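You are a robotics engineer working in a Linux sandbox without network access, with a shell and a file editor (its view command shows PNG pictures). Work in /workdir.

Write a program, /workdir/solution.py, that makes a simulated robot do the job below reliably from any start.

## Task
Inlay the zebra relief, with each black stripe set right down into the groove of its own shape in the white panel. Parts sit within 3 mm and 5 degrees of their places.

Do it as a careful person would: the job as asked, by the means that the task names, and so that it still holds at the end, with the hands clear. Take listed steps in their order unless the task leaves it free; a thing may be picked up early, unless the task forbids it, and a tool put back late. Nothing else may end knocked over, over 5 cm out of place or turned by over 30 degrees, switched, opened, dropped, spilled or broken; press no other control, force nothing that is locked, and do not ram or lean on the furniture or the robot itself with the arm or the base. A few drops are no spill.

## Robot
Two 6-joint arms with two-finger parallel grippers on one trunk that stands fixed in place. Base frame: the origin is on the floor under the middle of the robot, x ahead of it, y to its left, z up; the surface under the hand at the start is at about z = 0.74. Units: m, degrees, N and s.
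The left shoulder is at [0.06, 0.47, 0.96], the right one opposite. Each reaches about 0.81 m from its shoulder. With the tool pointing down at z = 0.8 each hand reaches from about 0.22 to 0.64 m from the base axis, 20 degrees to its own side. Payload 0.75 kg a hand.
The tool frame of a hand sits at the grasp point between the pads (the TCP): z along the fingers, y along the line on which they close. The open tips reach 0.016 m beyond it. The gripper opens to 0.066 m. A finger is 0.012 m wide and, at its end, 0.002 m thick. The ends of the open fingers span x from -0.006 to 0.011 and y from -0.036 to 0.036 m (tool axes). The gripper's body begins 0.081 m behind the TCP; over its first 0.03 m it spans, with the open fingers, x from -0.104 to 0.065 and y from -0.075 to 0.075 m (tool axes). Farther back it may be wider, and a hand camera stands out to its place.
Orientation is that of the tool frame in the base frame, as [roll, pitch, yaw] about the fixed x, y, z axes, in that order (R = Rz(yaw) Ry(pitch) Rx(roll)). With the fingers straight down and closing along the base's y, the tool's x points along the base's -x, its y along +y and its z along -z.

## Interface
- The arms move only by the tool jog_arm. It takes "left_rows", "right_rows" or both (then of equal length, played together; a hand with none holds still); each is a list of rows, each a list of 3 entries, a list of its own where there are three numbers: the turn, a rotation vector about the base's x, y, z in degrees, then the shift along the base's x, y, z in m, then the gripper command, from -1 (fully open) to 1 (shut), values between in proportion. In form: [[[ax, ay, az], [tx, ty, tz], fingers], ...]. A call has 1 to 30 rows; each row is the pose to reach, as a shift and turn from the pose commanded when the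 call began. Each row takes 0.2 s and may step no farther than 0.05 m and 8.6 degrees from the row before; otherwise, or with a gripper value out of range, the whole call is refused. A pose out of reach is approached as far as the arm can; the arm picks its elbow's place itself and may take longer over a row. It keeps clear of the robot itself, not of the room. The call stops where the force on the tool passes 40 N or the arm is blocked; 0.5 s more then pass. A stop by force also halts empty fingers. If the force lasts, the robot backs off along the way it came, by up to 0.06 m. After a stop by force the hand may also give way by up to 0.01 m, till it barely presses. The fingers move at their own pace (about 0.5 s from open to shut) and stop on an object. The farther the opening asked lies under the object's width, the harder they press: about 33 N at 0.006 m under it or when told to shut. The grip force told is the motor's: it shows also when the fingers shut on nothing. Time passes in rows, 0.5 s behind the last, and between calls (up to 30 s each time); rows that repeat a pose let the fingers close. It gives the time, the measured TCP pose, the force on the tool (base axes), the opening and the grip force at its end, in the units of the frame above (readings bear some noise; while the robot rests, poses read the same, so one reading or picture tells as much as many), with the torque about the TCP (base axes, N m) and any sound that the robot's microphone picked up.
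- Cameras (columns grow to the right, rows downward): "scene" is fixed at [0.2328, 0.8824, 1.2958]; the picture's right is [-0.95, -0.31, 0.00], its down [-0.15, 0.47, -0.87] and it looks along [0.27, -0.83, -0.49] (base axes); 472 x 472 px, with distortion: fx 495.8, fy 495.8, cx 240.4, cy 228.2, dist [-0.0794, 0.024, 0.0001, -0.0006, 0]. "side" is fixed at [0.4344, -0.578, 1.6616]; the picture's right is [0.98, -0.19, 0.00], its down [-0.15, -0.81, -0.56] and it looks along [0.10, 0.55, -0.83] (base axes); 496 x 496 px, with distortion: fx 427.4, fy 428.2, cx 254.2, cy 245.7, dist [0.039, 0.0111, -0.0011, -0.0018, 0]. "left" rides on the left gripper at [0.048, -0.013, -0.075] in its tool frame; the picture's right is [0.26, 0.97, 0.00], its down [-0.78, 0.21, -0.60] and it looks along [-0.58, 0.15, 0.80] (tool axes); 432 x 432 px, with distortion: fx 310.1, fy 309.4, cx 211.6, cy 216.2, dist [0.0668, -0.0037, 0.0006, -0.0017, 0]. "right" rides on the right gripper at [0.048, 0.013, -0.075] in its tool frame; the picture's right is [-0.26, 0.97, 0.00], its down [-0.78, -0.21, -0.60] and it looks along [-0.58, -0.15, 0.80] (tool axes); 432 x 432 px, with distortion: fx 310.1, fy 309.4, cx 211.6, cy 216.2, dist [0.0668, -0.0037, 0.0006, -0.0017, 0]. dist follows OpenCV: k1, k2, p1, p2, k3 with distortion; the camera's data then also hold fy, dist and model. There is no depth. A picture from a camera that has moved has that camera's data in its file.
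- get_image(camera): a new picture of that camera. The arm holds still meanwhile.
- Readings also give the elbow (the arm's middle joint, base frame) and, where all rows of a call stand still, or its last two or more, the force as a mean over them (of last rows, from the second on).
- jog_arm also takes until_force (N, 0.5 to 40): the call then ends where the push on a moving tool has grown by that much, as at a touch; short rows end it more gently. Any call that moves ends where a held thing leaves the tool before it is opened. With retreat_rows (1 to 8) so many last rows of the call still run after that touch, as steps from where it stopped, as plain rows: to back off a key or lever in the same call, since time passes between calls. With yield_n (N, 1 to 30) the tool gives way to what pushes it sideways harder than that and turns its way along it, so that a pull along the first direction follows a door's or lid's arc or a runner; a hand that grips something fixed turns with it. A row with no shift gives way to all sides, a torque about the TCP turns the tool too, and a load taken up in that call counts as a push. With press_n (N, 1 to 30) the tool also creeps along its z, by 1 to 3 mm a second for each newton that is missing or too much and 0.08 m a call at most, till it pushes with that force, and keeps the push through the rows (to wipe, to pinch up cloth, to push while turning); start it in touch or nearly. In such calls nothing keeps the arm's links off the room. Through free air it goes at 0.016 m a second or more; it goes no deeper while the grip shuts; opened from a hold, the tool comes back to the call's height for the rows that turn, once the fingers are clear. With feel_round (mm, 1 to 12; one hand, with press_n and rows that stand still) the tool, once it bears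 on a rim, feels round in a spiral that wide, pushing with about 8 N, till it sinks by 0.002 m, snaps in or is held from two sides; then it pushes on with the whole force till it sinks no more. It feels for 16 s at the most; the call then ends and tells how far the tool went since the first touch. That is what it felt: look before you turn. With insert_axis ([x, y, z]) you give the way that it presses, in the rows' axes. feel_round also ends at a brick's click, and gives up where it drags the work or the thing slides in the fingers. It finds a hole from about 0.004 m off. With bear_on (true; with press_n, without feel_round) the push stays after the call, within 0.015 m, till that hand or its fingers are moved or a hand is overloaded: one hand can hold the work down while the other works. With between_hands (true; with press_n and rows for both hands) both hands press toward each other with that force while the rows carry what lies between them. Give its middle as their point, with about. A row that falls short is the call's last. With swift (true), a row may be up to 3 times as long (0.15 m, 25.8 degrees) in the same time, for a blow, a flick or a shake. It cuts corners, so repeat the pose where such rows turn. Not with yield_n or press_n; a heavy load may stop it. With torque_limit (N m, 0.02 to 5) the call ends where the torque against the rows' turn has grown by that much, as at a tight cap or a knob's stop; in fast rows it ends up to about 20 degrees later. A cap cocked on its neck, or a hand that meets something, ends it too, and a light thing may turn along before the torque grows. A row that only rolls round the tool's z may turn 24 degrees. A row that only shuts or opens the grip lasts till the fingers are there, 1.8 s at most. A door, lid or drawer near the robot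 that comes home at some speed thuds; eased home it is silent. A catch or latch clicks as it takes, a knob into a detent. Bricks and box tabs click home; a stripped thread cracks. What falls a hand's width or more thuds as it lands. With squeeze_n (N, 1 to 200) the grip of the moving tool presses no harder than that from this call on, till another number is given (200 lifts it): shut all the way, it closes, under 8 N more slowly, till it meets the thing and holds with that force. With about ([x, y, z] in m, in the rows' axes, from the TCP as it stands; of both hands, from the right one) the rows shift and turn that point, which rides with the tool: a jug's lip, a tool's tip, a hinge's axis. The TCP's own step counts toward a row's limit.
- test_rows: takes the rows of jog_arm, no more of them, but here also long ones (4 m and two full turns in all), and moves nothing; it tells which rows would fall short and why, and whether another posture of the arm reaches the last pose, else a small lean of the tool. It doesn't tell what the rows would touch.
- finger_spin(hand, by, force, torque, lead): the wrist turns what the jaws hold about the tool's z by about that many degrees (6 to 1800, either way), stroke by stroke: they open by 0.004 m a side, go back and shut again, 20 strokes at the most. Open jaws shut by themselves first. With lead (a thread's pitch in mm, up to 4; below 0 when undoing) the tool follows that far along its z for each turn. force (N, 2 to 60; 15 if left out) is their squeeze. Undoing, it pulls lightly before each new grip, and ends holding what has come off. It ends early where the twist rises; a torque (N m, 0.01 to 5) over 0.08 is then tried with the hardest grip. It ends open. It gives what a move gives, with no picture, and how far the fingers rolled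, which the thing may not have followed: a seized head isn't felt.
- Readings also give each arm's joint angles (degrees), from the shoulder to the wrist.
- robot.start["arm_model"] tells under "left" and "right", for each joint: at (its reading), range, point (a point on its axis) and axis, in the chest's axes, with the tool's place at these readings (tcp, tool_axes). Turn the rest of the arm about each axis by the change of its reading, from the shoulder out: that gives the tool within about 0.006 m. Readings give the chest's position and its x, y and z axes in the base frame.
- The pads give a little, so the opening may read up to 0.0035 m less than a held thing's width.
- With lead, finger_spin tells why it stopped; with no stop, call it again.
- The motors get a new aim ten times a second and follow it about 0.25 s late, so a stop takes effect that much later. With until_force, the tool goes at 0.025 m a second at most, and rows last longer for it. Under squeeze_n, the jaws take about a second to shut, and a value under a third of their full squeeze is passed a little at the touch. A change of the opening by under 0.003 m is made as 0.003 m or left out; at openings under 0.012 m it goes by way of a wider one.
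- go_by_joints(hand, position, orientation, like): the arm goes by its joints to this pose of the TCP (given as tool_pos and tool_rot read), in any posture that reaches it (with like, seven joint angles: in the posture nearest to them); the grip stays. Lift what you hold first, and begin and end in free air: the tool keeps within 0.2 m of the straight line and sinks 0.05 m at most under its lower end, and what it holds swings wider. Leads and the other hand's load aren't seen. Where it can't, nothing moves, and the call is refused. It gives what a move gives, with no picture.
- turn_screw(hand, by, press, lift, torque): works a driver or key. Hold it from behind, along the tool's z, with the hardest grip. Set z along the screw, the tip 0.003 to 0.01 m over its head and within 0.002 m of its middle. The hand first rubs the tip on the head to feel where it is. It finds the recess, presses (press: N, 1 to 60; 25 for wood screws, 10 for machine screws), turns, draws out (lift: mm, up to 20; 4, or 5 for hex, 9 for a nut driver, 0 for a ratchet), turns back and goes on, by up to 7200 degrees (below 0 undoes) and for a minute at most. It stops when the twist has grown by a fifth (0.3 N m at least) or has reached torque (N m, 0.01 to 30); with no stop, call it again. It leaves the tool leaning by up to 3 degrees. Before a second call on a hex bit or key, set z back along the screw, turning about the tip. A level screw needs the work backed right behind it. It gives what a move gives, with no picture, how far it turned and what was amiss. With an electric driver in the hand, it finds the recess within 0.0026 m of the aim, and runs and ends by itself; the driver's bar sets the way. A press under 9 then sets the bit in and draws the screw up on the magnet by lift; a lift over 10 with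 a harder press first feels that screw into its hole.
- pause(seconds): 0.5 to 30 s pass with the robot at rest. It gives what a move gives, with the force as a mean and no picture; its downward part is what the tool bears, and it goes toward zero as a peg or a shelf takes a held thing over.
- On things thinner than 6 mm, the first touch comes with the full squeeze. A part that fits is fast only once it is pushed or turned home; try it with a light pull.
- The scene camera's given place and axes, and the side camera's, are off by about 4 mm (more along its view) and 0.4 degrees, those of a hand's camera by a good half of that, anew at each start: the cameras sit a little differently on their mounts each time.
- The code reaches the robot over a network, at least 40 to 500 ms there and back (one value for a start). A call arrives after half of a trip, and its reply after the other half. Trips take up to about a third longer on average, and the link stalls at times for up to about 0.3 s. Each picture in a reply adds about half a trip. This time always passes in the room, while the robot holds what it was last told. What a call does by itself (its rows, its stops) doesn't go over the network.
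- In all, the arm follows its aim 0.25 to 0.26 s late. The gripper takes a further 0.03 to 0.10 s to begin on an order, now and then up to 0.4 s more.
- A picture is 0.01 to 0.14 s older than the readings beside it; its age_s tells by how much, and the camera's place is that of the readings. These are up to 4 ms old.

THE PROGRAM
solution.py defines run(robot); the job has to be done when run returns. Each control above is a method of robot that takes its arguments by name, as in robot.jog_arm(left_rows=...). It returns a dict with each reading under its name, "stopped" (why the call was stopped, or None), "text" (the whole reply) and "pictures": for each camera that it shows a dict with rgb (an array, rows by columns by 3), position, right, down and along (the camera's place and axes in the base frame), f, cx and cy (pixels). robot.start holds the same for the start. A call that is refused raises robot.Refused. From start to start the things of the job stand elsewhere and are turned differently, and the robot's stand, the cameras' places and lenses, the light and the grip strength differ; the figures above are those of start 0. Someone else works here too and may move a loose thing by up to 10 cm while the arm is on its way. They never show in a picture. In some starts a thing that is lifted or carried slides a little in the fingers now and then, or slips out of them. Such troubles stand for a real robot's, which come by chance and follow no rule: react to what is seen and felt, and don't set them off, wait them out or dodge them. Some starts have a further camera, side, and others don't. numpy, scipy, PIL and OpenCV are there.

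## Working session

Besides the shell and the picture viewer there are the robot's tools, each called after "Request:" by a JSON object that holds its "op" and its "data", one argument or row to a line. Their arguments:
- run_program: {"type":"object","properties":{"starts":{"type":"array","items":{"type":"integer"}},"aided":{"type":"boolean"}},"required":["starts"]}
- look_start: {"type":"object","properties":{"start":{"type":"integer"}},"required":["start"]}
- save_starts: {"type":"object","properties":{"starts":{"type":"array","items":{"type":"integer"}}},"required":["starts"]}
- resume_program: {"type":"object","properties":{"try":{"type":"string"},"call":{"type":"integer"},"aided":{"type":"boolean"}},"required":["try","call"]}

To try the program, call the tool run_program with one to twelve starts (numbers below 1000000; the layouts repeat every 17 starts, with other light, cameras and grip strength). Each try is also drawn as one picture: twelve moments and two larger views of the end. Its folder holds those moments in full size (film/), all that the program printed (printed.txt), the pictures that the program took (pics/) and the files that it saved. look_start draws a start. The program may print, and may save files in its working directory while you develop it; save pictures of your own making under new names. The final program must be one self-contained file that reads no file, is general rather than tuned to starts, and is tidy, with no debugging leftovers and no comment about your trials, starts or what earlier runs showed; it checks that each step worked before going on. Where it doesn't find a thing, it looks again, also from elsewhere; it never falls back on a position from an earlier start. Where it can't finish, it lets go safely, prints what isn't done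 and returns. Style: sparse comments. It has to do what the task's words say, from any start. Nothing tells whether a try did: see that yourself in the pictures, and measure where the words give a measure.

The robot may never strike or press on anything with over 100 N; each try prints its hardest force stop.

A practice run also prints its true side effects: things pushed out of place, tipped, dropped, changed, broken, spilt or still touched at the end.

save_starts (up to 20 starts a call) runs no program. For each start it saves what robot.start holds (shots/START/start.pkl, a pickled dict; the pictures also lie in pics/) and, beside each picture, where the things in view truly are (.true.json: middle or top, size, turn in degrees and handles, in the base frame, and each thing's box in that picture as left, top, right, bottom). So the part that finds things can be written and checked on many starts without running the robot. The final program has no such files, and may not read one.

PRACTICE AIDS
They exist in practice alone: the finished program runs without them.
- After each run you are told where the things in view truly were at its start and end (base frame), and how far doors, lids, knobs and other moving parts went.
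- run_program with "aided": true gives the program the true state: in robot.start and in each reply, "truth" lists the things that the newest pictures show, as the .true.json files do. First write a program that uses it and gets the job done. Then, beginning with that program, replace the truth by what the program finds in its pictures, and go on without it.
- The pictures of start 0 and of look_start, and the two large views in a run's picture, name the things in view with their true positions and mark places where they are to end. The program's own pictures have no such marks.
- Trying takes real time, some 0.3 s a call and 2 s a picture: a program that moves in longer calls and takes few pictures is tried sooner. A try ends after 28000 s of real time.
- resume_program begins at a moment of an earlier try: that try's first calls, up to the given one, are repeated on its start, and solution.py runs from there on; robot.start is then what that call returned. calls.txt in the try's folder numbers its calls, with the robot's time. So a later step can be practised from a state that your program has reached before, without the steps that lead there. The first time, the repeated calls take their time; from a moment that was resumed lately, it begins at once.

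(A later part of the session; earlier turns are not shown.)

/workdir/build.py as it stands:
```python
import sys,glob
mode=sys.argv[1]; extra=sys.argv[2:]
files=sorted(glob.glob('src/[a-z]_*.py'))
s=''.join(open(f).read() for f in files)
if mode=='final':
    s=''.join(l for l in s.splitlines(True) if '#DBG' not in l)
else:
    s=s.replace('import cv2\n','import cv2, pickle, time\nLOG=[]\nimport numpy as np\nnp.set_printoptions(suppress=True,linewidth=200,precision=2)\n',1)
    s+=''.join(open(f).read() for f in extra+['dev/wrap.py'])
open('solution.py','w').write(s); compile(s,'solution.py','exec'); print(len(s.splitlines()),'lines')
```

```bash
cd /workdir && cat src/d_kin.py src/e_arm.py src/f_plan.py
```

```text
# ---------------------------------------------------------------- arms

UPPER_ARM, FOREARM, HAND, CRANK = 0.3059, 0.300, 0.1997, 11.31 * DEG
BASE_FRONT, BASE_TOP, OPEN = 0.18, 0.86, 66 * MM
SIGN = {"left": -1, "right": 1}
LOWEST = np.array([-170, -95, 32, -170, 10, -171]) * DEG
HIGHEST = np.array([170, 69, 170, 170, 122, 171]) * DEG


def shoulder(side):
    return np.array([0.06, -0.47 * SIGN[side], 0.96])


def forward(side, q):
    s = SIGN[side]
    upper = frame(p=shoulder(side)) @ turn(2, s * q[..., 0]) @ turn(1, q[..., 1] + CRANK) @ shift(z=UPPER_ARM)
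    wrist = upper @ turn(1, q[..., 2] - CRANK) @ shift(z=FOREARM)
    return wrist @ turn(2, s * q[..., 3]) @ turn(1, q[..., 4]) @ turn(2, s * q[..., 5]) @ shift(z=HAND)


def joints(side, T):
    """Elbow-up joint angles for a tool pose (or poses); the arm is stretched toward one beyond reach."""
    s = SIGN[side]
    w = T[..., :3, 3] - HAND * T[..., :3, 2] - shoulder(side)
    d = np.clip(norm(w), 0.01, UPPER_ARM + FOREARM - 1e-9)
    waist = np.arctan2(w[..., 1], w[..., 0])
    slope = np.arctan2(norm(w[..., :2]), w[..., 2])
    upper = slope - np.arccos((UPPER_ARM ** 2 + d * d - FOREARM ** 2) / (2 * UPPER_ARM * d)) - CRANK
    fore = slope + np.arccos((FOREARM ** 2 + d * d - UPPER_ARM ** 2) / (2 * FOREARM * d))
    M = turn(1, -fore) @ turn(2, -waist) @ T
    return np.stack([s * waist, upper, fore - upper, s * np.arctan2(M[..., 1, 2], M[..., 0, 2]),
                     np.arccos(np.clip(M[..., 2, 2], -1, 1)), s * np.arctan2(M[..., 2, 1], -M[..., 2, 0])], -1)


class Calibration:
    """Joint offsets and the true seats of an arm and its camera, learnt from views of the panel."""
    SPREAD = np.r_[np.array([1.5, 1, 1, 3, 3, 3]) * DEG, spread(0.3, 0.3, 12, 6), spread(0.25, 0.25, 2.5, 2.5)]

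    def __init__(self, side, mount):
        self.side, self.drawn_mount = side, mount
        self.adopt(np.zeros(18))

    def adopt(self, values):
        self.values, self.offsets = values, values[:6]
        self.seat = shift(*shoulder(self.side)) @ twist(values[6:12]) @ shift(*-shoulder(self.side))
        self.mount = twist(values[12:]) @ self.drawn_mount

    def tool(self, q):
        return self.seat @ forward(self.side, q + self.offsets)

    def joints(self, tool):
        return joints(self.side, inverse(self.seat) @ tool) - self.offsets

    def learn(self, sightings, panel):
        """Fits sightings of the panel, which lies at the given pose; returns the mean squared miss in sigmas."""
        q, seen, weight = map(np.array, zip(*sightings))

        def misses(scaled):
            self.adopt(scaled * self.SPREAD)
            error = inverse(self.tool(q) @ self.mount @ seen) @ panel
            error = np.c_[Rotation.from_matrix(error[:, :3, :3]).as_rotvec(), error[:, :3, 3]]
            return np.einsum("nij,nj->ni", weight, error).ravel()

        best = optimize.least_squares(lambda x: np.r_[misses(x), x], self.values / self.SPREAD)
        return np.mean(misses(best.x) ** 2)


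def sighting(view, fit):
    """Joint readings, the panel's pose in the camera's frame and the weight that it deserves."""
    doubt = np.linalg.inv(fit.information) + np.diag(spread(0.03, 0.03, 0.15, 0.15) ** 2)
    return view.q, inverse(view.pose) @ fit.pose, np.linalg.cholesky(np.linalg.inv(doubt)).T


class Trouble(Exception):
    """A step didn't work out."""


def stretch(q):
    return UPPER_ARM * np.sin(q[..., 1] + CRANK) + FOREARM * np.sin(q[..., 1] + q[..., 2])


def sag(q):
    """How far the joints' aims must lie from where they are to rest, against gravity."""
    return np.array([0, -2.9 * stretch(q), -0.27, 0, 0, 0]) * DEG


def lag(q):
    """How far friction lets each joint trail its aim."""
    return np.array([0.14, max(0.9, 2.35 * stretch(q)), 0.4, 0.17, 0.25, 0.19]) * DEG


def tips(tool):
    return tool[..., :3, 3] + tool[..., :3, :3] @ TIP


def tool_at(tip, yaw, lean=0.0, tilt=0.0):
    return downward(tip, yaw, lean, tilt) @ shift(*-TIP)


def crowding(tools, opening):
    """How far the gripper reaches into the space of the robot's own base."""
    around = np.arange(0, 360, 30) * DEG
    points = np.vstack([np.c_[75 * np.cos(around), 75 * np.sin(around), np.full(12, -81)] * MM, *fingers(opening)])
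    points = apply(tools, points)
    return (BASE_FRONT - points[..., 0] - 4 * np.maximum(points[..., 2] - BASE_TOP, 0)).max(-1)


class Arm:
    """Moves to true tool poses, leading each joint by the lag that its friction causes."""
    SPAN = 0.594

    def __init__(self, robot, side):
        self.robot, self.side = robot, side
        self.read(robot.start)
        mount = inverse(forward(side, self.q)) @ camera_pose(robot.start["pictures"][side])
        self.model = Calibration(side, mount)
        self.aim, self.bleed = self.q + sag(self.q), BLEED
        self.grip, self.cargo, self.load = -1.0, None, None
        self.fence, self.parked = np.array([0.55, 0.0, TABLE]), False

    def read(self, reply):
        rotation = Rotation.from_euler("xyz", reply[self.side + "_tool_rot"], degrees=True).as_matrix()
        self.q = joints(self.side, frame(rotation, reply[self.side + "_tool_pos"]))
        self.opening = reply[self.side + "_gripper_width"]
        self.reply = reply  #DBG

    @property
    def tool(self):
        return self.model.tool(self.q)

    def strain(self, tools):
        """The cost of tool poses: it grows toward the joints' limits, most as the arm comes straight."""
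        q = self.model.joints(tools)
        low, high = ((margin / DEG - 2) for margin in (q - LOWEST, HIGHEST - q))
        cost = np.maximum(1 - low / [15, 15, 32, 15, 15, 15], 0) ** 2 @ [2, 2, 6, 2, 3, 2]
        cost += 2 * (np.maximum(1 - high / 15, 0) ** 2).sum(-1)
        return np.where(np.minimum(low, high).min(-1) > 0, cost, np.inf)

    def look(self):
        reply = self.robot.get_image(camera=self.side)
        view = View(reply["pictures"][self.side])
        view.truth = reply.get("truth")  #DBG
        view.q = joints(self.side, view.pose @ inverse(self.model.drawn_mount))
        view.opening = self.opening
        view.side = self.side  #DBG
        view.time = self.reply["time_s"]  #DBG
        VIEWS.append(view); squash(len(VIEWS) - 30)  #DBG
        return self.place(view)

    def place(self, view):
        view.tool, view.bleed = self.model.tool(view.q), self.bleed
        view.pose = view.tool @ self.model.mount
        view.hand = view.draw([apply(view.tool, part) for part in fingers(view.opening)], 4)
        return view

    def next_row(self, aim, goal):
        """The aim as far toward a goal as one row may step."""
        while True:
            change = untwist(inverse(forward(self.side, aim)) @ forward(self.side, goal))
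            if norm(change[:3]) < 8.3 * DEG and norm(change[3:]) < 47 * MM and norm(goal - aim) < 30 * DEG:
                return goal
            goal = (aim + goal) / 2

    def jog(self, rows):
        try:
            reply = self.robot.jog_arm(**{self.side + "_rows": rows})
        except self.robot.Refused as refusal:
            raise Trouble(f"the {self.side} arm refused to move: {refusal}")
        self.read(reply)
        return reply

    def send(self, aims, touching=False, shut_rows=0):
        """Plays joint aims as rows; raises Trouble where the robot cuts them short."""
        aims, self.parked = list(aims), False
        while aims:
            batch, origin, before = [self.aim], forward(self.side, self.aim), self.q
            while aims and len(batch) <= 30:
                batch.append(self.next_row(batch[-1], aims[0]))
                if batch[-1] is aims[0]:
                    aims.pop(0)
            rows = [[Rotation.from_matrix(T[:3, :3] @ origin[:3, :3].T).as_rotvec(degrees=True).tolist(),
                     (T - origin)[:3, 3].tolist(), 1.0 if row < shut_rows else self.grip]
                    for row, T in enumerate(forward(self.side, np.array(batch[1:])))]
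            reply = self.jog(rows)
            MOVES.append((self.side, touching, before, self.aim, np.array(batch[1:]), self.q, reply["time_s"]))  #DBG
            self.aim, rest, band = batch[-1], self.q + sag(self.q), lag(self.q)
            if reply["stopped"] or "short" in reply["text"]:
                note('STOP', reply["stopped"], [l[:260] for l in reply["text"].split('\n') if 'short' in l or 'sound' in l])  #DBG
                self.aim = rest
                if reply["stopped"] or norm((forward(self.side, rest) - forward(self.side, batch[-1]))[:3, 3]) > 0.04:
                    if "robot's body" in reply["text"]:
                        self.jog([[[0, 0, 0], [0.03, 0, 0.03], self.grip]] * 2)
                        self.aim = self.q + sag(self.q)
                    raise Trouble(f"the {self.side} arm was stopped: {reply['stopped'] or 'out of reach'}")
            elif not touching and not aims:
                lead = np.clip(self.aim - rest, -band, band)
                moved = (self.q - before) * np.sign(lead) > 0.15 * DEG
                self.aim = rest + np.where(moved & (np.abs(lead) > band / 2), band * np.sign(lead), lead)

    def follow(self, tools, touching=False, shut_rows=0):
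        path = self.model.joints(np.array(tools))
        path[:, 5] = np.clip(np.unwrap(np.r_[self.q[5], path[:, 5]])[1:], -174 * DEG, 174 * DEG)
        lead, aims = self.aim - self.q - sag(self.q), []
        for a, b in zip([self.q, *path], path):
            lead = np.clip(lead + lag(b) * (b - a) / (0.06 * DEG), -lag(b), lag(b))
            aims.append(b + sag(b) + lead)
        self.send(aims + aims[-1:], touching, shut_rows)

    def within_reach(self, tools):
        wrist = apply(inverse(self.model.seat), tools[..., :3, 3] - HAND * tools[..., :3, 2]) - shoulder(self.side)
        radius = norm(wrist[..., :2])
        excess = radius - np.clip(radius, 0.2, np.sqrt(self.SPAN ** 2 - wrist[..., 2] ** 2))
        tools = frame(p=-(excess / radius)[..., None] * wrist * [1, 1, 0]).reshape(tools.shape) @ tools
        return frame(p=np.maximum(crowding(tools, OPEN) + 8 * MM, 0)[..., None] * [1, 0, 0]) @ tools

    def overhang(self, tools):
        """How far the gripper's body reaches beyond the fence, behind which the leaflet stands."""
        body = apply(tools, BODY) - self.fence
        return np.minimum(body[..., 0] - 0.5 * body[..., 2], 0.29 - np.abs(body[..., 1])).max(-1)

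    def line(self, start, goal, step):
        """Tool poses that take the fingertips straight to a goal, turning the way that the wrist allows."""
        angles, change = attitude(start), wrapped(attitude(goal) - attitude(start))
        rolls = self.model.joints(np.array([start, goal]))[:, [0, 5]] * SIGN[self.side]
        expected = (rolls[1] - rolls[0]) @ [1, -1]
        change[0] = expected + wrapped(change[0] - expected)
        count = int(max(norm(tips(goal) - tips(start)) / step, norm(change) / (7 * DEG))) + 1
        share = np.arange(1, count + 1)[:, None] / count
        return tool_at(tips(start) + share * (tips(goal) - tips(start)), *(angles + share * change).T)

    def move(self, goal, step=10 * MM, touching=False):
        self.follow(self.line(self.tool, goal, step), touching)

    def crossing(self, a, b):
        """Tool poses from one to another that stay within reach and this side of the fence."""
        across = self.line(a, b, 30 * MM)
        beyond, row = self.overhang(across), np.arange(1, len(across) + 1)
        allowed = np.maximum(np.maximum(self.overhang(a) - row * 0.01, beyond[-1] - (len(across) - row) * 0.01), 0)
        across = frame(p=np.outer(np.maximum(beyond - allowed, 0), [-1, 0, 0])) @ across
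        return [*self.within_reach(across[:-1]), b]

    def travel(self, goal):
        """Goes up, across and down, clear of the things on the table; higher where the wrist would come straight."""
        start = self.tool
        for height in CRUISE + np.arange(6) * 30 * MM:
            a, b = (raised(T, max(0, height - tips(T)[2])) for T in (start, goal))
            across = self.crossing(a, b)
            if self.model.joints(np.array(across))[:, 4].min() > 14 * DEG:
                break
        rise = [*self.line(start, a, 15 * MM), a] if tips(start)[2] < height - 8 * MM else []
        fall = [b, *self.line(b, goal, 10 * MM)] if tips(goal)[2] < height - 1 * MM else []
        self.follow([*rise, *across, *fall])

    def watch(self, point, distance, yaw, lean, tilt=0.0):
        """The reachable pose nearest to one that shows a point between the fingertips."""
        tool = tool_at(point, yaw, lean, tilt)
        ray = (tool @ self.model.mount)[:3, 3] - point
        tool = shift(*ray * max(distance / norm(ray) - 1, (CRUISE - point[2]) / ray[2])) @ tool
        return self.within_reach(shift(-max(self.overhang(tool), 0)) @ tool)

    def vantage(self, point, distance, yaws):
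        """The easiest pose that shows a point along one of these yaws."""
        tools = np.array([self.watch(point, distance, yaw, lean * DEG) for yaw in yaws for lean in (-12, 0, 12, 24)])
        cameras = tools @ self.model.mount
        seen, ray = apply(inverse(cameras), point[None])[:, 0], unit(cameras[:, :3, 3] - point)
        awkward = (norm(seen[:, :2]) / seen[:, 2] / 0.3) ** 2 + ((np.arccos(ray[:, 2]) - 25 * DEG) / (12 * DEG)) ** 2
        return tools[np.argmin(np.minimum(self.strain(tools), 99) + awkward)]

    def park(self):
        if not self.parked:
            self.travel(tool_at(shoulder(self.side) * [0, 0.9, 1] + [0.3, 0, 0], 0))
            self.parked = True

        self.grip = float(np.clip(1 - opening / (33 * MM), -1, 1))

    def set_fingers(self, opening):
        self.set_grip(opening)
        self.send([self.aim], touching=True)


# ---------------------------------------------------------------- planning

Job = namedtuple("Job", "cost index arm hold width rest")
RELAY_COST, MOST_FAILURES, RUN_UP = 4, 10, 25 * MM


def places_along(stripe, *angles):
    """Every segment of a stripe, either way round and with all these angles: middles, yaws, widths and angles."""
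    line, half = stripe.line[2:-2], stripe.half[2:-2]
    choices = np.meshgrid([0, np.pi], *(np.array(row) * DEG for row in angles), range(len(line) - 1), indexing="ij")
    flip, *angles, segment = (choice.ravel() for choice in choices)
    middle, along = (line[1:] + line[:-1])[segment] / 2, np.diff(line, axis=0)[segment]
    return middle, np.arctan2(along[:, 1], along[:, 0]) + flip, (half[1:] + half[:-1])[segment], *angles


class Grasps:
    """Ways to hold an upright stripe: tool poses in its frame, with its widths there and their costs."""

    def __init__(self, stripe, tilts):
        middle, yaw, self.widths, lean, tilt = places_along(stripe, range(-30, 43, 6), tilts)
        tip = middle + np.outer(7 + 5 * np.abs(np.sin(lean)) + 5 * np.abs(np.sin(tilt)), UP * MM)
        self.holds = tool_at(tip, yaw, lean, tilt)
        self.stances = np.arange(len(tip)).reshape(-1, len(stripe.line) - 5)
        self.costs = (norm(middle) / (25 * MM)) ** 2 + (lean / (25 * DEG)) ** 2 + (tilt / (7 * DEG)) ** 2


class Pinches:
    """The same for a stripe that lies anyhow: on its walls or on its base and back, the tips clear of the ground."""

    def __init__(self, stripe, place, panel):
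        middle, yaw, widths, lean, side = places_along(stripe, range(-30, 43, 6), range(0, 360, 90))
        tools = place @ tool_at(middle + 8.8 * MM * UP, yaw, lean, side) @ shift(z=4.5 * MM)
        ground = np.where(on_panel(panel, tips(tools), 10 * MM), PANEL_TOP, TABLE)
        lift = np.maximum(ground + np.abs(tools[:, 2, :2]) @ [6 * MM, 16 * MM] + 0.5 * MM - tips(tools)[:, 2], 0)
        self.holds = inverse(place) @ frame(p=np.outer(lift, UP)) @ tools
        self.widths = np.where(np.abs(np.sin(side)) > 0.5, 18 * MM, widths)
        slant = self.holds[:, :3, 2] @ unit(stripe.chord)
        self.costs = (norm(middle) / (20 * MM)) ** 2 + np.minimum((slant / (4 * DEG)) ** 2, 15)
        self.costs += np.where(lift < 8 * MM, (lift / (3 * MM)) ** 2, np.inf)


def lettings_go(index, hold):
    """The poses over a table's origin at which a stripe in this hold can be let go: upright, or else rolled."""
    stripe = STRIPES[index]
    poses = np.array([twist(np.r_[unit(stripe.chord) * roll * DEG, 0, 0, 0]) for roll in range(0, 360, 45)])
    steep = -(poses @ hold)[:, 2, 2]
    poses = poses[:1] if steep[0] > 0.55 else poses[steep >= min(0.55, steep.max())]
    return [raised(pose, -apply(pose, stripe.corners)[:, 2].min()) for pose in poses]


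def sweep(tools):
    """For tools that are tipped to roll a stripe over, the level way toward the gripper's body; else none."""
    across = tools[..., :3, 1]
    return unit(across * [1, 1, 0]) * -np.sign(across[..., 2:]) * (np.abs(across[..., 2:]) > 0.55)


LEVEL_GRASPS = [Grasps(stripe, [0]) for stripe in STRIPES]
ALL_GRASPS = [Grasps(stripe, [0, -8, 8, -16, 16, -24, 24]) for stripe in STRIPES]


def standing(index, pose):
    """Whether a stripe stands upright on the table."""
    return pose[2, 2] > 0.9 and apply(pose, STRIPES[index].line)[:, 2].max() < TABLE + 6 * MM


def room(tools, widths, obstacles):
    """The gap between the nearest obstacle and fingers that are shut to these widths."""
    x, y, z = np.moveaxis(apply(inverse(tools), obstacles) - TIP, -1, 0)
    beside = np.abs(y) - np.asarray(widths)[..., None] / 2 - 2.2 * MM + 0.43 * z
    return np.maximum.reduce([np.abs(x) - 6 * MM + 0.25 * z, beside, 3 * z]).min(-1, initial=0.05)


class Layout:
    """Where the panel and the stripes lie, and what can be done with them."""

    def __init__(self, panel):
        self.panel, self.places, self.inlaid = panel, {}, {}
        self.bounds, self.pull = None, 0.0
        self.failures, self.chance = Counter(), np.random.default_rng(0)

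    def seat(self, index):
        return self.panel @ STRIPES[index].seat

    def move_panel(self, pose):
        self.panel = level(pose, PANEL_TOP)

    def poses(self, without=None):
        poses = {**self.places, **{index: self.panel @ pose for index, pose in self.inlaid.items()}}
        return {index: pose for index, pose in poses.items() if index != without}

    def obstacles(self, without=None):
        """Points along the upper edges of the panel and the stripes."""
        edges = [apply(pose, STRIPES[index].rim) for index, pose in self.poses(without).items()]
        return np.vstack([apply(self.panel, lifted(along_ring(BORDER, 6 * MM)[0])), *edges])

    def in_lane(self, points, margin):
        """Whether points lie where the panel is or is still to be pulled."""
        return np.any([on_panel(shift(-x) @ self.panel, points, margin) for x in (0, self.pull)], 0)

    def astray(self, index):
        return not standing(index, self.places[index])

    def blockers(self):
        """The stripes that are astray or in the way of the pull."""
        return [index for index, pose in self.places.items() if self.failures[index] < MOST_FAILURES and (
            self.astray(index) or self.pull and self.in_lane(apply(pose, STRIPES[index].rim), 15 * MM).any())]

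    def effort(self, arm, tools, widths=0.0, obstacles=()):
        """The cost of bringing the fingers to these poses."""
        body = apply(tools, BODY)
        ground = np.where(on_panel(self.panel, body, 0.06), PANEL_TOP + 13 * MM, TABLE + 18 * MM)
        headroom = (body[..., 2] - ground).min(-1)
        cost = arm.strain(raised(tools, 0.03)) + (np.maximum(arm.overhang(tools), 0) / (25 * MM)) ** 2
        cost += np.where(headroom > 3 * MM, 3 * np.maximum(1 - headroom / (20 * MM), 0) ** 2, np.inf)
        crowded = crowding(tools, 30 * MM)
        cost += np.where(crowded < 0, 3 * np.maximum(1 + crowded / (25 * MM), 0) ** 2, np.inf)
        free = np.isfinite(cost)
        if free.any() and len(obstacles):
            near = cKDTree(tips(tools[free])).query(obstacles)[0] < 0.05
            gap = room(tools[free], widths[free], obstacles[near])
            cost[free] += np.where(gap > 1 * MM, 8 * np.maximum(1 - gap / (14 * MM), 0) ** 2, np.inf)
        return cost

    def grasp_costs(self, arm, index, pose, grasps):
        """After failures, chance makes other grasps than before the cheapest."""
        costs = grasps.costs + self.effort(arm, pose @ grasps.holds, grasps.widths, self.obstacles(index))
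        return costs + self.chance.uniform(0, 1.5 * self.failures[index], len(costs))

    def inlay_costs(self, arm, index):
        """A hold costs more where the camera doesn't see the near end of the stripe, and with it any slide."""
        grasps = LEVEL_GRASPS[index]
        ends = apply(inverse(grasps.holds), STRIPES[index].line[[0, -1]] + 15 * MM * UP)
        seen = apply(inverse(arm.model.mount), ends)
        shown = (ends[..., 0] > 10 * MM) & (np.abs(seen[..., :2]).max(-1) < 0.65 * seen[..., 2])
        return self.grasp_costs(arm, index, self.seat(index), grasps) + 2.5 * ~shown.any(-1)

    def direct(self, arm, index):
        grasps = LEVEL_GRASPS[index]
        costs = self.inlay_costs(arm, index) + self.grasp_costs(arm, index, self.places[index], grasps)
        best = costs.argmin()
        return Job(costs[best], index, arm, grasps.holds[best], grasps.widths[best], None)

    def rests(self, index):
        """Free poses for a stripe on the part of the table where the kit was laid out, with their costs."""
        low, high = self.bounds
        spots = frame(p=grid(*(np.arange(a, b, 20 * MM) for a, b in zip(low, high)), TABLE))
        poses = (spots[:, :, None] @ turn(2, np.arange(0, 360, 30) * DEG)).reshape(-1, 4, 4)
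        rims = apply(poses, STRIPES[index].rim[::3])
        inset = np.minimum(rims[..., :2] - low, high - rims[..., :2]).min((1, 2))
        free = (inset > 0) & ~self.in_lane(rims, 20 * MM).any(1)
        gaps = cKDTree(self.obstacles(index)).query(rims[free])[0].min(-1, initial=0.04)
        costs = 3 * (1 - gaps / 0.04) + 1.5 * np.maximum(1 - inset[free] / 0.03, 0)
        return poses[free][gaps > 18 * MM], costs[gaps > 18 * MM]

    def relay(self, arms, index):
        """The best way to put a stripe down somewhere else, from where it can be inlaid."""
        (rests, costs), plain, place = self.rests(index), LEVEL_GRASPS[index], self.places[index]
        grasps = Pinches(STRIPES[index], place, self.panel) if self.astray(index) else ALL_GRASPS[index]
        onward = np.full(len(rests), 40.0)
        for arm in arms:
            inlay = self.inlay_costs(arm, index) + plain.costs
            for best in (row[inlay[row].argmin()] for row in plain.stances if inlay[row].min() < 40):
                onward = np.minimum(onward, inlay[best] + self.effort(arm, rests @ plain.holds[best]))
        costs += RELAY_COST + onward + norm(rests[:, :3, 3] - place[:3, 3])
        if self.astray(index):
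            yaws = np.arctan2(*(rests[:, :2, :2] @ STRIPES[index].chord[:2]).T[::-1])
            costs += 3 * np.min([arm.strain(tool_at(rests[:, :3, 3], yaws + flip))
                                 for arm in arms for flip in (0, np.pi)], 0).clip(0, 10)
        jobs = [Job(np.inf, index, None, None, None, None)]
        for arm in arms if len(rests) else ():
            pick = self.grasp_costs(arm, index, place, grasps)
            for best in np.argsort(pick)[:6]:
                cost, rest = self.best_rest(arm, index, grasps.holds[best], rests, costs)
                jobs.append(Job(pick[best] + cost, index, arm, grasps.holds[best], grasps.widths[best], rest))
        return cheapest(jobs)

    def best_rest(self, arm, index, hold, rests, costs):
        """The cost and the pose of the best way to let go of a stripe at one of these rests, as upright as may be."""
        ends = np.array([rests @ pose for pose in lettings_go(index, hold)])
        total = costs + np.arccos(np.clip(ends[..., 2, 2], -1, 1)) / (3 * DEG)
        for cost, tools in zip(total, ends @ hold):
            cost += self.effort(arm, tools)
            for way in (-RUN_UP, 15 * MM, 50 * MM) if sweep(tools).any() else ():
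                swept = frame(p=sweep(tools) * way) @ tools
                cost += self.effort(arm, swept, np.full(len(tools), 0.03), self.obstacles(index)) / 3
                cost[swept[:, 0, 3] - HAND * swept[:, 0, 2] < BASE_FRONT + 0.08] = np.inf
        return total.min(), ends.reshape(-1, 4, 4)[total.argmin()]

    def job(self, arms, index):
        job = cheapest([self.direct(arm, index) for arm in arms])
        return job if job.cost < 1.5 * RELAY_COST else cheapest([job, self.relay(arms, index)])


def cheapest(jobs):
    return min(jobs, key=lambda job: job.cost)
```

```bash
cd /workdir && cat src/g_eyes.py; cat dev/wrap.py
```

```text
# ---------------------------------------------------------------- looking

# Ways for the left arm to look, mirrored for the right one: distance, yaw, lean and tilt; x, y, distance, yaw, lean.
PANEL_LOOKS = [(0.33, -50, -15, 0), (0.22, 70, -15, 12), (0.22, -10, -10, -12), (0.20, -45, 25, 0),
               (0.25, -100, -20, 10), (0.25, -140, -5, 0)]
TABLE_LOOKS = [(0.25, 0.20, 0.33, -75, -30), (0.20, 0.36, 0.36, -75, -20), (0.34, 0.47, 0.33, -105, -20),
               (0.75, 0.46, 0.36, -90, -25), (0.62, 0.37, 0.36, -90, -20), (0.56, 0.30, 0.36, -90, -30)]
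ALL_ROUND = np.arange(-180, 180, 4) * DEG
EVERY_STRIPE = frozenset(range(len(STRIPES)))


class Lookout:
    """Keeps the layout up to date from the cameras."""

    def __init__(self, robot):
        self.robot, self.arms = robot, [Arm(robot, side) for side in SIGN]
        self.layout = None

    def use(self, arm):
        for other in self.arms:
            if other is not arm:
                other.park()

    def look_from(self, arm, tool):
        self.use(arm)
        arm.travel(tool)
        return arm.look()

    def panel_views(self, arm, panel):
        s = -SIGN[arm.side]
        for distance, yaw, lean, tilt in PANEL_LOOKS:
            point = panel[:3, 3] + [-0.03, 0.04 * s, 0]
            yield self.look_from(arm, arm.watch(point, distance, s * yaw * DEG, lean * DEG, s * tilt * DEG))

    def table_views(self, arm):
        s = -SIGN[arm.side]
        for x, y, distance, yaw, lean in TABLE_LOOKS:
            yield self.look_from(arm, arm.watch(np.array([x, s * y, TABLE]), distance, s * yaw * DEG, lean * DEG))

    def first_sight(self):
        """The panel's pose from a fixed camera or, failing that, from a hand's."""
        def views():
            for camera in ("scene", "side"):
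                if camera in self.robot.start["pictures"]:
                    yield View(self.robot.get_image(camera=camera)["pictures"][camera])
            for arm in self.arms:
                yield from self.table_views(arm)

        for view in views():
            fit = find_panel(view, ALL_ROUND)
            if fit.good:
                return level(fit.pose, PANEL_TOP)
        raise Trouble("the panel isn't to be seen")

    def calibrate(self, arm, panel):
        """Learns an arm's errors from views of the panel and the table around it; returns these views."""
        views, sightings, swells = [], [], []
        arm.model.adopt(np.zeros(18))
        for view in self.panel_views(arm, panel):
            views.append(view)
            fit = track_panel(view, panel)
            if not fit.good:
                fit = find_panel(view, heading(panel) + np.arange(-9, 10, 3) * DEG)
            if fit.good:
                sightings.append(sighting(view, fit))
                swells.append(fit.swell + BLEED - view.bleed)
                arm.model.learn(sightings, panel)
        if len(sightings) < 4:
            raise Trouble(f"the {arm.side} hand's camera doesn't find the panel")
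        arm.bleed = BLEED - 1.4 * np.median(swells)
        for view in self.table_views(arm):
            views.append(view)
            fit = track_panel(view, panel)
            if fit.good:
                sightings.append(sighting(view, fit))
        misses = arm.model.learn(sightings, panel)
        note('cal', arm.side, len(sightings), misses, arm.model.values, arm.bleed)  #DBG
        if misses > 20 or norm(arm.model.values[9:12]) > 45 * MM:
            raise Trouble("the panel didn't stay in its place")
        return [arm.place(view) for view in views]

    def begin(self):
        panel = self.first_sight()
        for arm in self.arms:
            arm.fence = np.array([panel[0, 3] + PANEL_HALF[0] + 0.01, panel[1, 3], TABLE])
        views = [view for arm in self.arms for view in self.calibrate(arm, panel)]
        self.layout = Layout(panel)
        self.recognise(views)
        outlines = self.layout.obstacles()[:, :2]
        self.layout.bounds = outlines.min(0), outlines.max(0)

    def recognise(self, views):
        """Finds all the stripes that stand on the table; returns a plan of the black that is left."""
        layout = self.layout
        plan = Plan(views, layout.panel)
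        layout.places = identify(views, plan, EVERY_STRIPE - set(layout.inlaid))
        note('found', {k: (round(QUALITY[k][0], 2), T) for k, T in layout.places.items()})  #DBG
        plan.claim(layout.poses())
        return plan

    def survey(self):
        """Looks over the whole table again, and closely at what may be a missing stripe."""
        layout, views = self.layout, []
        for arm in self.arms:
            views += [self.find_panel(arm), *self.table_views(arm)]
        plan, (low, high) = self.recognise(views), layout.bounds
        for index in EVERY_STRIPE - set(layout.poses()):
            points = [guess[:3, 3] for guess in any_guesses(plan, index)]
            points = [point for point in points if ((low - 0.1 < point[:2]) & (point[:2] < high + 0.1)).all()]
            for _ in range(3):
                if points and index not in layout.places:
                    self.search(min(self.arms, key=lambda arm: norm(shoulder(arm.side) - points[0])), index, points[0])
                    points = [point for point in points if norm(point - points[0]) > 0.1]

    def search(self, arm, index, point):
        """Looks for a stripe around a point from three sides, and from nearer if it is astray."""
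        layout = self.layout
        point, known = np.r_[point[:2], TABLE], layout.poses(index)
        for distance in (0.3, 0.2):
            views = [self.look_from(arm, arm.vantage(point, distance, self.bearing(arm, point) + np.array(yaws) * DEG))
                     for yaws in ((-90, -60), (-15, 15), (60, 90))]
            plan = Plan(views, layout.panel, point[:2] - 0.2, point[:2] + 0.2)
            plan.claim(known)
            pose = fit_fallen(index, views, plan, [view.hiding(known, 1) for view in views])
            if pose is None:
                break
            layout.places[index], point = pose, pose[:3, 3]
            if standing(index, pose):
                layout.places[index] = level(pose, TABLE)
                break

    def bearing(self, arm, point):
        return np.arctan2(*(point - shoulder(arm.side))[1::-1])

    def find_panel(self, arm):
        """Finds the panel anew; returns the view that shows it."""
        layout = self.layout
        how = Panel(layout.inlaid), spread(0.5, 5, 20, 2)
        for view in self.panel_views(arm, layout.panel):
            fit = track_panel(view, layout.panel, *how)
            if not fit.good:
                fit = find_panel(view, heading(layout.panel) + np.arange(-60, 61, 4) * DEG, *how)
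            note('find_panel', fit.count, fit.share, fit.pose)  #DBG
            if fit.good:
                layout.move_panel(fit.pose)
                return view
        raise Trouble("the panel isn't to be seen")

    def track(self, views, index, held=None):
        """The panel's pose as near views show it, with one stripe held or about its groove; None if it has moved."""
        layout = self.layout
        hidden = [view.hiding({**layout.places, index: layout.seat(index) if held is None else view.tool @ held}, 4)
                  for view in views]
        model = Panel(layout.inlaid, index if held is None else None)
        seat = shift(*STRIPES[index].centre)  #DBG
        for reaches in ([4, 3, 2, 1, 0.6], [9, 9, 7, 5, 3, 2, 1, 0.6]):
            fit = Fit(model, views, layout.panel, spread(0.4, 2, 4, 1.5), np.array(reaches) * MM, hidden)
            note('track', index, fit.count, fit.share, untwist(inverse(layout.panel @ seat) @ fit.pose @ seat))  #DBG
            if fit.count > 25 and fit.share > 0.7:
                layout.move_panel(fit.pose)
                return fit.pose
        return None

    def in_hand(self, view, index, held):
        """The pose of the held stripe in the tool's frame; it may have slid or turned in the fingers."""
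        pivot, hidden = flat(*tips(view.tool)[:2], attitude(view.tool)[0], 0), [view.hiding(self.layout.poses(index), 1)]
        guess, reaches = inverse(pivot) @ view.tool @ held, np.array([3, 2, 1.5, 1, 0.7, 0.5]) * MM

        def merit(fit):
            slip = inverse(pivot) @ fit.pose @ inverse(guess)
            return fit.quality - 0.008 * norm(slip[:2, 3]) / MM - 0.004 * abs(heading(slip)) / DEG

        starts = [flat(slide * MM, 0, yaw * DEG, 0) for slide, yaw in product(range(-8, 9, 4), range(-12, 13, 4))]
        fit = max((Fit(STRIPES[index], [view], pivot @ start @ guess, spread(1.5, 3, 2, 0.5), reaches, hidden)
                   for start in starts), key=merit)
        note('in_hand', index, fit.count, fit.share, fit.quality, 0, untwist(inverse(pivot @ guess) @ fit.pose), pivot @ guess, fit.pose)  #DBG
        return inverse(view.tool) @ fit.pose if fit.share > 0.55 else held

    def judge(self, views, index, panel):
        """Fits a stripe about its groove; if it sits right down, it counts as inlaid."""
        layout = self.layout
        hidden = [view.hiding(layout.poses(index), 1) for view in views]
        fit = fit_seated(index, views, panel @ STRIPES[index].seat, hidden)
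        note('seat', index, fit.count, fit.share, fit.quality, fit.off[:, 2].max(), fit.off[:, 2].min(), norm(fit.off[:, :2]).max())  #DBG
        if fit.good:
            layout.inlaid[index] = inverse(panel) @ fit.pose
        return fit

    def check_seat(self, arm, index, yaw):
        """Looks at a stripe in its groove from two sides."""
        layout = self.layout
        layout.inlaid.pop(index, None)
        for _ in range(2):
            views = [self.look_from(arm, arm.vantage(layout.seat(index)[:3, 3], 0.17, yaw + np.array(turns) * DEG))
                     for turns in ([-15, 15], [-140, -110, -80, 80, 110, 140])]
            panel = self.track(views, index)
            if panel is None:
                self.find_panel(arm)
                continue
            fit = self.judge(views, index, panel)
            if fit.good:
                return
            if fit.share > 0.82:
                layout.places[index] = fit.pose
            break
        raise Trouble(f"stripe {index} doesn't sit in its groove")

    def doubtful(self):
        """The inlaid stripes that views of the whole panel don't show right down in their grooves."""
        layout, arm, views = self.layout, self.arms[0], []
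        self.find_panel(arm)
        for view in self.panel_views(arm, layout.panel):
            fit = track_panel(view, layout.panel, Panel(layout.inlaid), spread(0.5, 2, 4, 2))
            if fit.good:
                view.pose = layout.panel @ inverse(fit.pose) @ view.pose
                views.append(view)
        return [index for index in sorted(layout.inlaid) if not (views and self.judge(views, index, layout.panel).good)]


def squash(i):
    if i >= 0 and not isinstance(VIEWS[i], dict):
        v = VIEWS[i]
        VIEWS[i] = dict(v.__dict__, dulled={}, rgb=cv2.imencode('.png', v.rgb)[1], hand=cv2.imencode('.png', v.hand.astype(np.uint8))[1])


_run = globals().get('experiment', run)
def run(robot):
    try: _run(robot)
    except Exception: import traceback; traceback.print_exc(file=__import__('sys').stdout)
    import resource; note('rss', resource.getrusage(resource.RUSAGE_SELF).ru_maxrss // 1024)
    for i in range(len(VIEWS)): squash(i)
    pickle.dump((None, VIEWS, NOTES, MOVES), open('log.pkl', 'wb'))
```

```bash
cd /workdir && cat src/h_work.py
```

```text
# ---------------------------------------------------------------- working

GROUPS = ({0, 1, 2, 3, 4}, {5, 6, 7, 8}, {9, 10, 11, 12})  # in the leaflet's order
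HOOK_GROOVE, WORK_X, LONGEST_PULL = 12, 0.41, 0.135


class Bench(Lookout):
    def __init__(self, robot):
        super().__init__(robot)
        self.pulled = 0.0

    def sight(self, job):
        """Takes a close look at a standing stripe before it is grasped; returns its pose."""
        arm, index = job.arm, job.index
        guess = self.layout.places.pop(index)
        yaw, lean, _ = attitude(guess @ job.hold)
        back = -(30 * MM + 0.07 * lean) * np.array([np.cos(yaw), np.sin(yaw)])
        view = self.look_from(arm, arm.within_reach(shift(*back, 58 * MM) @ guess @ job.hold))
        quality, pose = fit_stripe(index, [view], guess)
        note('sight', index, quality, untwist(inverse(guess) @ pose), pose)  #DBG
        if quality < 0.5:
            raise Trouble(f"stripe {index} isn't where it was")
        return level(pose, max(pose[2, 3], TABLE))

    def pick(self, job):
        arm, index, layout = job.arm, job.index, self.layout
        if layout.astray(index):
            tool = layout.places.pop(index) @ job.hold
            self.use(arm)
            arm.travel(raised(tool, 50 * MM))
        else:
            tool = self.sight(job) @ job.hold
        gap = room(tool, job.width, layout.obstacles())
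        arm.set_grip(job.width + 2 * np.clip(gap - 3 * MM, 3.5 * MM, (10 - 12 * abs(tool[2, 1])) * MM))
        arm.move(raised(tool, 28 * MM), 15 * MM)
        arm.move(raised(tool, 16 * MM), 6 * MM)
        for _ in range(3):
            arm.move(tool, 6 * MM)
            miss = tips(arm.tool) - tips(tool)
            note('grasp', index, miss, gap)  #DBG
            if norm(miss[:2]) < 3 * MM and abs(miss[2]) < 1.5 * MM:
                break
            if miss[2] > 7 * MM:
                raise Trouble(f"something is in the way at stripe {index}")
        arm.set_fingers(0)
        note('shut', index, arm.opening, job.width, tips(arm.tool) - tips(tool))  #DBG
        if abs(arm.opening - job.width) > 3 * MM:
            raise Trouble(f"the fingers didn't get hold of stripe {index}")
        arm.cargo, arm.load = index, shift(*(inverse(arm.tool) @ tool)[:3, 3] * [1, 0, 1]) @ inverse(job.hold)
        arm.move(raised(arm.tool, 30 * MM), 8 * MM)

    def release(self, arm, way=np.zeros(3)):
        """Opens the fingers a little and draws them up; or on the move, which trips a tipped stripe over."""
        arm.cargo, tool = None, arm.tool
        if way.any():
            arm.set_grip(arm.opening + 16 * MM)
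            arm.follow([shift(*(way * far + UP * high) * MM) @ tool for far, high in ((45, 0), (80, 6), (85, 30))],
                       shut_rows=1)
        else:
            arm.set_fingers(arm.opening + 9 * MM)
            arm.move(raised(tool, 35 * MM), 7 * MM)
        arm.set_grip(OPEN)

    def set_down(self, arm, rest):
        way = sweep(rest @ inverse(arm.load))
        tool = shift(*-way * RUN_UP) @ rest @ inverse(arm.load)
        arm.travel(raised(tool, 18 * MM))
        arm.move(raised(tool, -1 * MM), 4 * MM, touching=True)
        if (tips(arm.tool) - tips(tool))[2] > 1.5 * MM:
            arm.move(raised(tool, -3 * MM), 4 * MM, touching=True)
        note('set_down', arm.cargo, tips(arm.tool) - tips(tool))  #DBG
        if rest[2, 2] > 0.99:
            self.layout.places[arm.cargo] = level(arm.tool @ arm.load, TABLE)
        self.release(arm, way)

    def feel_height(self, arm, index):
        """Rests the held stripe on the rim of its groove, which shows how high it sits in the fingers."""
        aside = np.cross(UP, unit(STRIPES[index].chord)) * 5 * MM
        tool = self.layout.seat(index) @ shift(*aside + DEPTH * UP) @ inverse(arm.load)
        arm.move(raised(tool, 13 * MM), 8 * MM)
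        for depth in (4 * MM, 7 * MM):
            arm.move(raised(tool, -depth), 3 * MM, touching=True)
            slide = (tips(arm.tool) - tips(tool))[2]
            if slide > 2 * MM - depth:
                break
        note('feel', tips(arm.tool) - tips(tool), arm.opening)  #DBG
        if not -4.5 * MM < slide < 12 * MM:
            raise Trouble(f"stripe {index} doesn't rest on the panel as it should")
        arm.load = inverse(arm.tool) @ raised(arm.tool, -slide) @ arm.load
        arm.move(raised(arm.tool, 10 * MM), 5 * MM)

    def tap(self, arm, tool):
        """Lowers the held stripe lightly; returns how far above its seat it came to rest."""
        arm.move(raised(tool, 14 * MM), 5 * MM)
        for height in (10.5 * MM, 9 * MM, 8 * MM):
            arm.move(raised(tool, height), 4 * MM)
            miss = tips(arm.tool) - tips(tool)
            note('hover', miss, untwist(inverse(tool) @ arm.tool)[:3])  #DBG
            if norm(miss[:2]) < 0.7 * MM:
                break
        arm.move(raised(tool, -1.5 * MM), 3 * MM, touching=True)
        miss = tips(arm.tool) - tips(tool)
        note('tap', miss, untwist(inverse(tool) @ arm.tool)[:3], arm.reply[arm.side + '_wrist_force'])  #DBG
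        return miss[2]

    def seat_stripe(self, arm, index):
        """Taps the held stripe down until it goes into its groove."""
        layout = self.layout
        for scatter, low_enough in np.array([(0, 1.5), (0.4, 2.1), (0.7, 2.8)]) * MM:
            tool = layout.seat(index) @ inverse(arm.load)
            view = self.look_from(arm, raised(tool, 42 * MM) @ shift(y=-18 * MM * SIGN[arm.side]))
            if self.track([view], index, arm.load) is None:
                self.find_panel(arm)
                continue
            self.feel_height(arm, index)
            arm.move(raised(layout.seat(index) @ inverse(arm.load), 25 * MM))
            view = arm.look()
            arm.load = self.in_hand(view, index, arm.load)
            panel = self.track([view], index, arm.load)
            seat = (layout.panel if panel is None else panel) @ STRIPES[index].seat
            for _ in range(3):
                height = self.tap(arm, shift(*layout.chance.normal(0, scatter, 2)) @ seat @ inverse(arm.load))
                if height < low_enough:
                    return
                if height > 6.8 * MM:
                    break
        raise Trouble(f"stripe {index} doesn't go into its groove")

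    def perform(self, job):
        self.pick(job)
        if job.rest is not None:
            return self.set_down(job.arm, job.rest)
        self.seat_stripe(job.arm, job.index)
        self.release(job.arm)
        self.check_seat(job.arm, job.index, attitude(job.arm.tool)[0])

    def attempt(self, arm, index, step, *arguments):
        """Takes a step with a stripe; frees the hand after trouble, and looks for the stripe if it is lost."""
        layout = self.layout
        try:
            step(*arguments)
        except Trouble as trouble:
            print(f"Setback: {trouble}.")
            note('trouble', index, str(trouble))  #DBG
            layout.failures[index] += 1
            if not persist(self.free_hand, arm):
                raise
        if index not in layout.poses():
            self.search(arm, index, tips(arm.tool))

    def free_hand(self, arm):
        """Sets down what the hand still holds, on a free spot nearby."""
        layout = self.layout
        if arm.cargo is not None:
            arm.set_fingers(0)
        if arm.cargo is not None and arm.opening > 6 * MM:
            rests, costs = layout.rests(arm.cargo)
            costs += 5 * norm(rests[:, :3, 3] - tips(arm.tool)) + layout.chance.random(len(costs))
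            self.set_down(arm, layout.best_rest(arm, arm.cargo, inverse(arm.load), rests, costs)[1])
        elif tips(arm.tool)[2] < CRUISE - 15 * MM:
            self.release(arm)
        arm.cargo = None
        arm.set_grip(OPEN)

    def do(self, job):
        note('job', job.index, job.arm.side, job.cost, attitude(job.hold), job.rest, job.hold)  #DBG
        self.attempt(job.arm, job.index, self.perform, job)

    def easiest(self, paths):
        """The arm and the path, of those given, that cost least."""
        costs = np.array([self.layout.effort(arm, paths).sum(1) for arm in self.arms])
        costs += [(attitude(path[0])[1] / (20 * DEG)) ** 2 for path in paths]
        arm, path = np.unravel_index(costs.argmin(), costs.shape)
        return self.arms[arm], paths[path]

    def shove(self, tip, way, yaws, opening):
        """Lowers the fingertips to a point given in the panel's frame and moves them along a way."""
        layout = self.layout
        start, before = apply(layout.panel, tip[None])[0], layout.panel
        arm, path = self.easiest(np.array([[tool_at(start + share * way, heading(before) + yaw, lean * DEG)
                                            for share in (0, 1)] for yaw in yaws for lean in range(-18, 19, 6)]))
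        self.find_panel(arm)
        first, last = layout.panel @ inverse(before) @ path
        arm.set_grip(opening)
        arm.travel(raised(first, 30 * MM))
        arm.move(raised(first, 14 * MM), 6 * MM)
        arm.move(raised(first, 10 * MM), 6 * MM)
        arm.move(first, 4 * MM, touching=True)
        note('shove0', tips(arm.tool) - tips(first), arm.reply[arm.side + '_wrist_force'])  #DBG
        before = layout.panel
        try:
            arm.move(last, 6 * MM, touching=True)
            note('shove1', tips(arm.tool) - tips(last), arm.reply[arm.side + '_wrist_force'])  #DBG
            arm.move(shift(*-unit(way) * 3 * MM) @ raised(arm.tool, 10 * MM), 5 * MM)
            layout.move_panel(shift(*way - unit(way) * 8 * MM) @ before)
        finally:
            arm.travel(raised(arm.tool, 50 * MM))
            arm.set_grip(OPEN)
            self.find_panel(arm)
            self.pulled += (before - layout.panel)[0, 3]

    def clear_away(self):
        """Moves the stripes that are astray or in the panel's way to free spots on the table."""
        layout = self.layout
        while layout.blockers():
            job = cheapest([layout.relay(self.arms, index) for index in layout.blockers()])
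            if not np.isfinite(job.cost):
                break
            self.do(job)
            layout.failures[job.index] += job.index in layout.blockers()

    def draw_near(self):
        """Pulls the panel toward the robot, fingertips in its nearest groove, until all grooves are within reach."""
        layout = self.layout
        for _ in range(3):
            layout.pull = min(layout.panel[0, 3] - WORK_X, LONGEST_PULL - self.pulled)
            if layout.pull < 45 * MM or HOOK_GROOVE in layout.inlaid:
                break
            self.clear_away()
            line = STRIPES[HOOK_GROOVE].line + STRIPES[HOOK_GROOVE].centre
            hook = line[np.abs(line[:, 1]).argmin()] - (DEPTH + 1 * MM) * UP
            self.shove(hook, np.array([-layout.pull - 4 * MM, 0, 0]), (-np.pi / 2, np.pi / 2), 0)
        layout.pull = 0.0

    def push_back(self):
        for _ in range(3):
            if self.pulled > 20 * MM:
                edge = np.array([-PANEL_HALF[0] - 16 * MM, 0, TABLE + 11 * MM - PANEL_TOP])
                self.shove(edge, np.array([self.pulled + 8 * MM, 0, 0]), (0, np.pi), OPEN)

    def next_job(self, todo):
        layout = self.layout
        jobs = [layout.direct(arm, index) for index in todo for arm in self.arms]
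        job = min(jobs, key=lambda job: job.cost + job.arm.parked)
        return job if job.cost < 1.5 * RELAY_COST else cheapest([layout.job(self.arms, index) for index in todo])

    def inlay_group(self, group):
        layout = self.layout
        for _ in range(40):
            todo = {index for index in group - set(layout.inlaid) if layout.failures[index] < MOST_FAILURES}
            if todo - set(layout.places):
                self.survey()
                layout.failures.update(3 * list(todo - set(layout.places)))
            self.clear_away()
            ready = {index for index in todo & set(layout.places) if not layout.astray(index)}
            job = self.next_job(ready) if ready else None
            if job and np.isfinite(job.cost):
                self.do(job)
            elif not todo - set(layout.places):
                break

    def verify(self):
        """Whether all the stripes that were inlaid still show so."""
        layout, before = self.layout, set(self.layout.inlaid)
        for index in self.doubtful():
            arm = min(self.arms, key=lambda arm: layout.inlay_costs(arm, index).min())
            self.attempt(arm, index, self.check_seat, arm, index, self.bearing(arm, layout.seat(index)[:3, 3]))
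        return before == set(layout.inlaid)

    def work(self):
        self.let_go()
        for _ in range(3):
            for group in GROUPS:
                self.draw_near()
                self.inlay_group(group)
            if self.verify():
                break

    def let_go(self):
        for arm in self.arms:
            self.free_hand(arm)


def persist(step, *arguments, tries=4):
    """Takes a step, and anew after trouble; returns whether it worked."""
    for _ in range(tries):
        try:
            step(*arguments)
            return True
        except (Trouble, ValueError) as trouble:
            print(f"Setback: {trouble}.")
            note('trouble', -1, str(trouble))  #DBG
            if not isinstance(trouble, Trouble): import traceback; traceback.print_exc(file=__import__('sys').stdout)  #DBG
    return False


def run(robot):
    bench, left_over = Bench(robot), EVERY_STRIPE
    if persist(bench.begin):
        persist(bench.work, tries=8)
        persist(bench.let_go)
        if not persist(bench.push_back):
            print("The panel isn't back in its place.")
        left_over -= set(bench.layout.inlaid)
    persist(bench.use, None)
    print(f"Not inlaid: stripes {sorted(left_over)}." if left_over else "All the stripes are inlaid.")
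```

```bash
cd /workdir && python build.py dbg && ls runs | tail -20 && free -m
```

```text
1577 lines
015_start106
015_start107
015_start108
015_start109
016_start110
016_start112
017_start120
017_start122
018_start120
018_start122
019_start122
020_start122
021_start200
021_start201
021_start202
021_start203
021_start204
021_start205
021_start206
021_start208
               total        used        free      shared  buff/cache   available
Mem:            3984         383        3083          13         744        3601
Swap:              0           0           0
```

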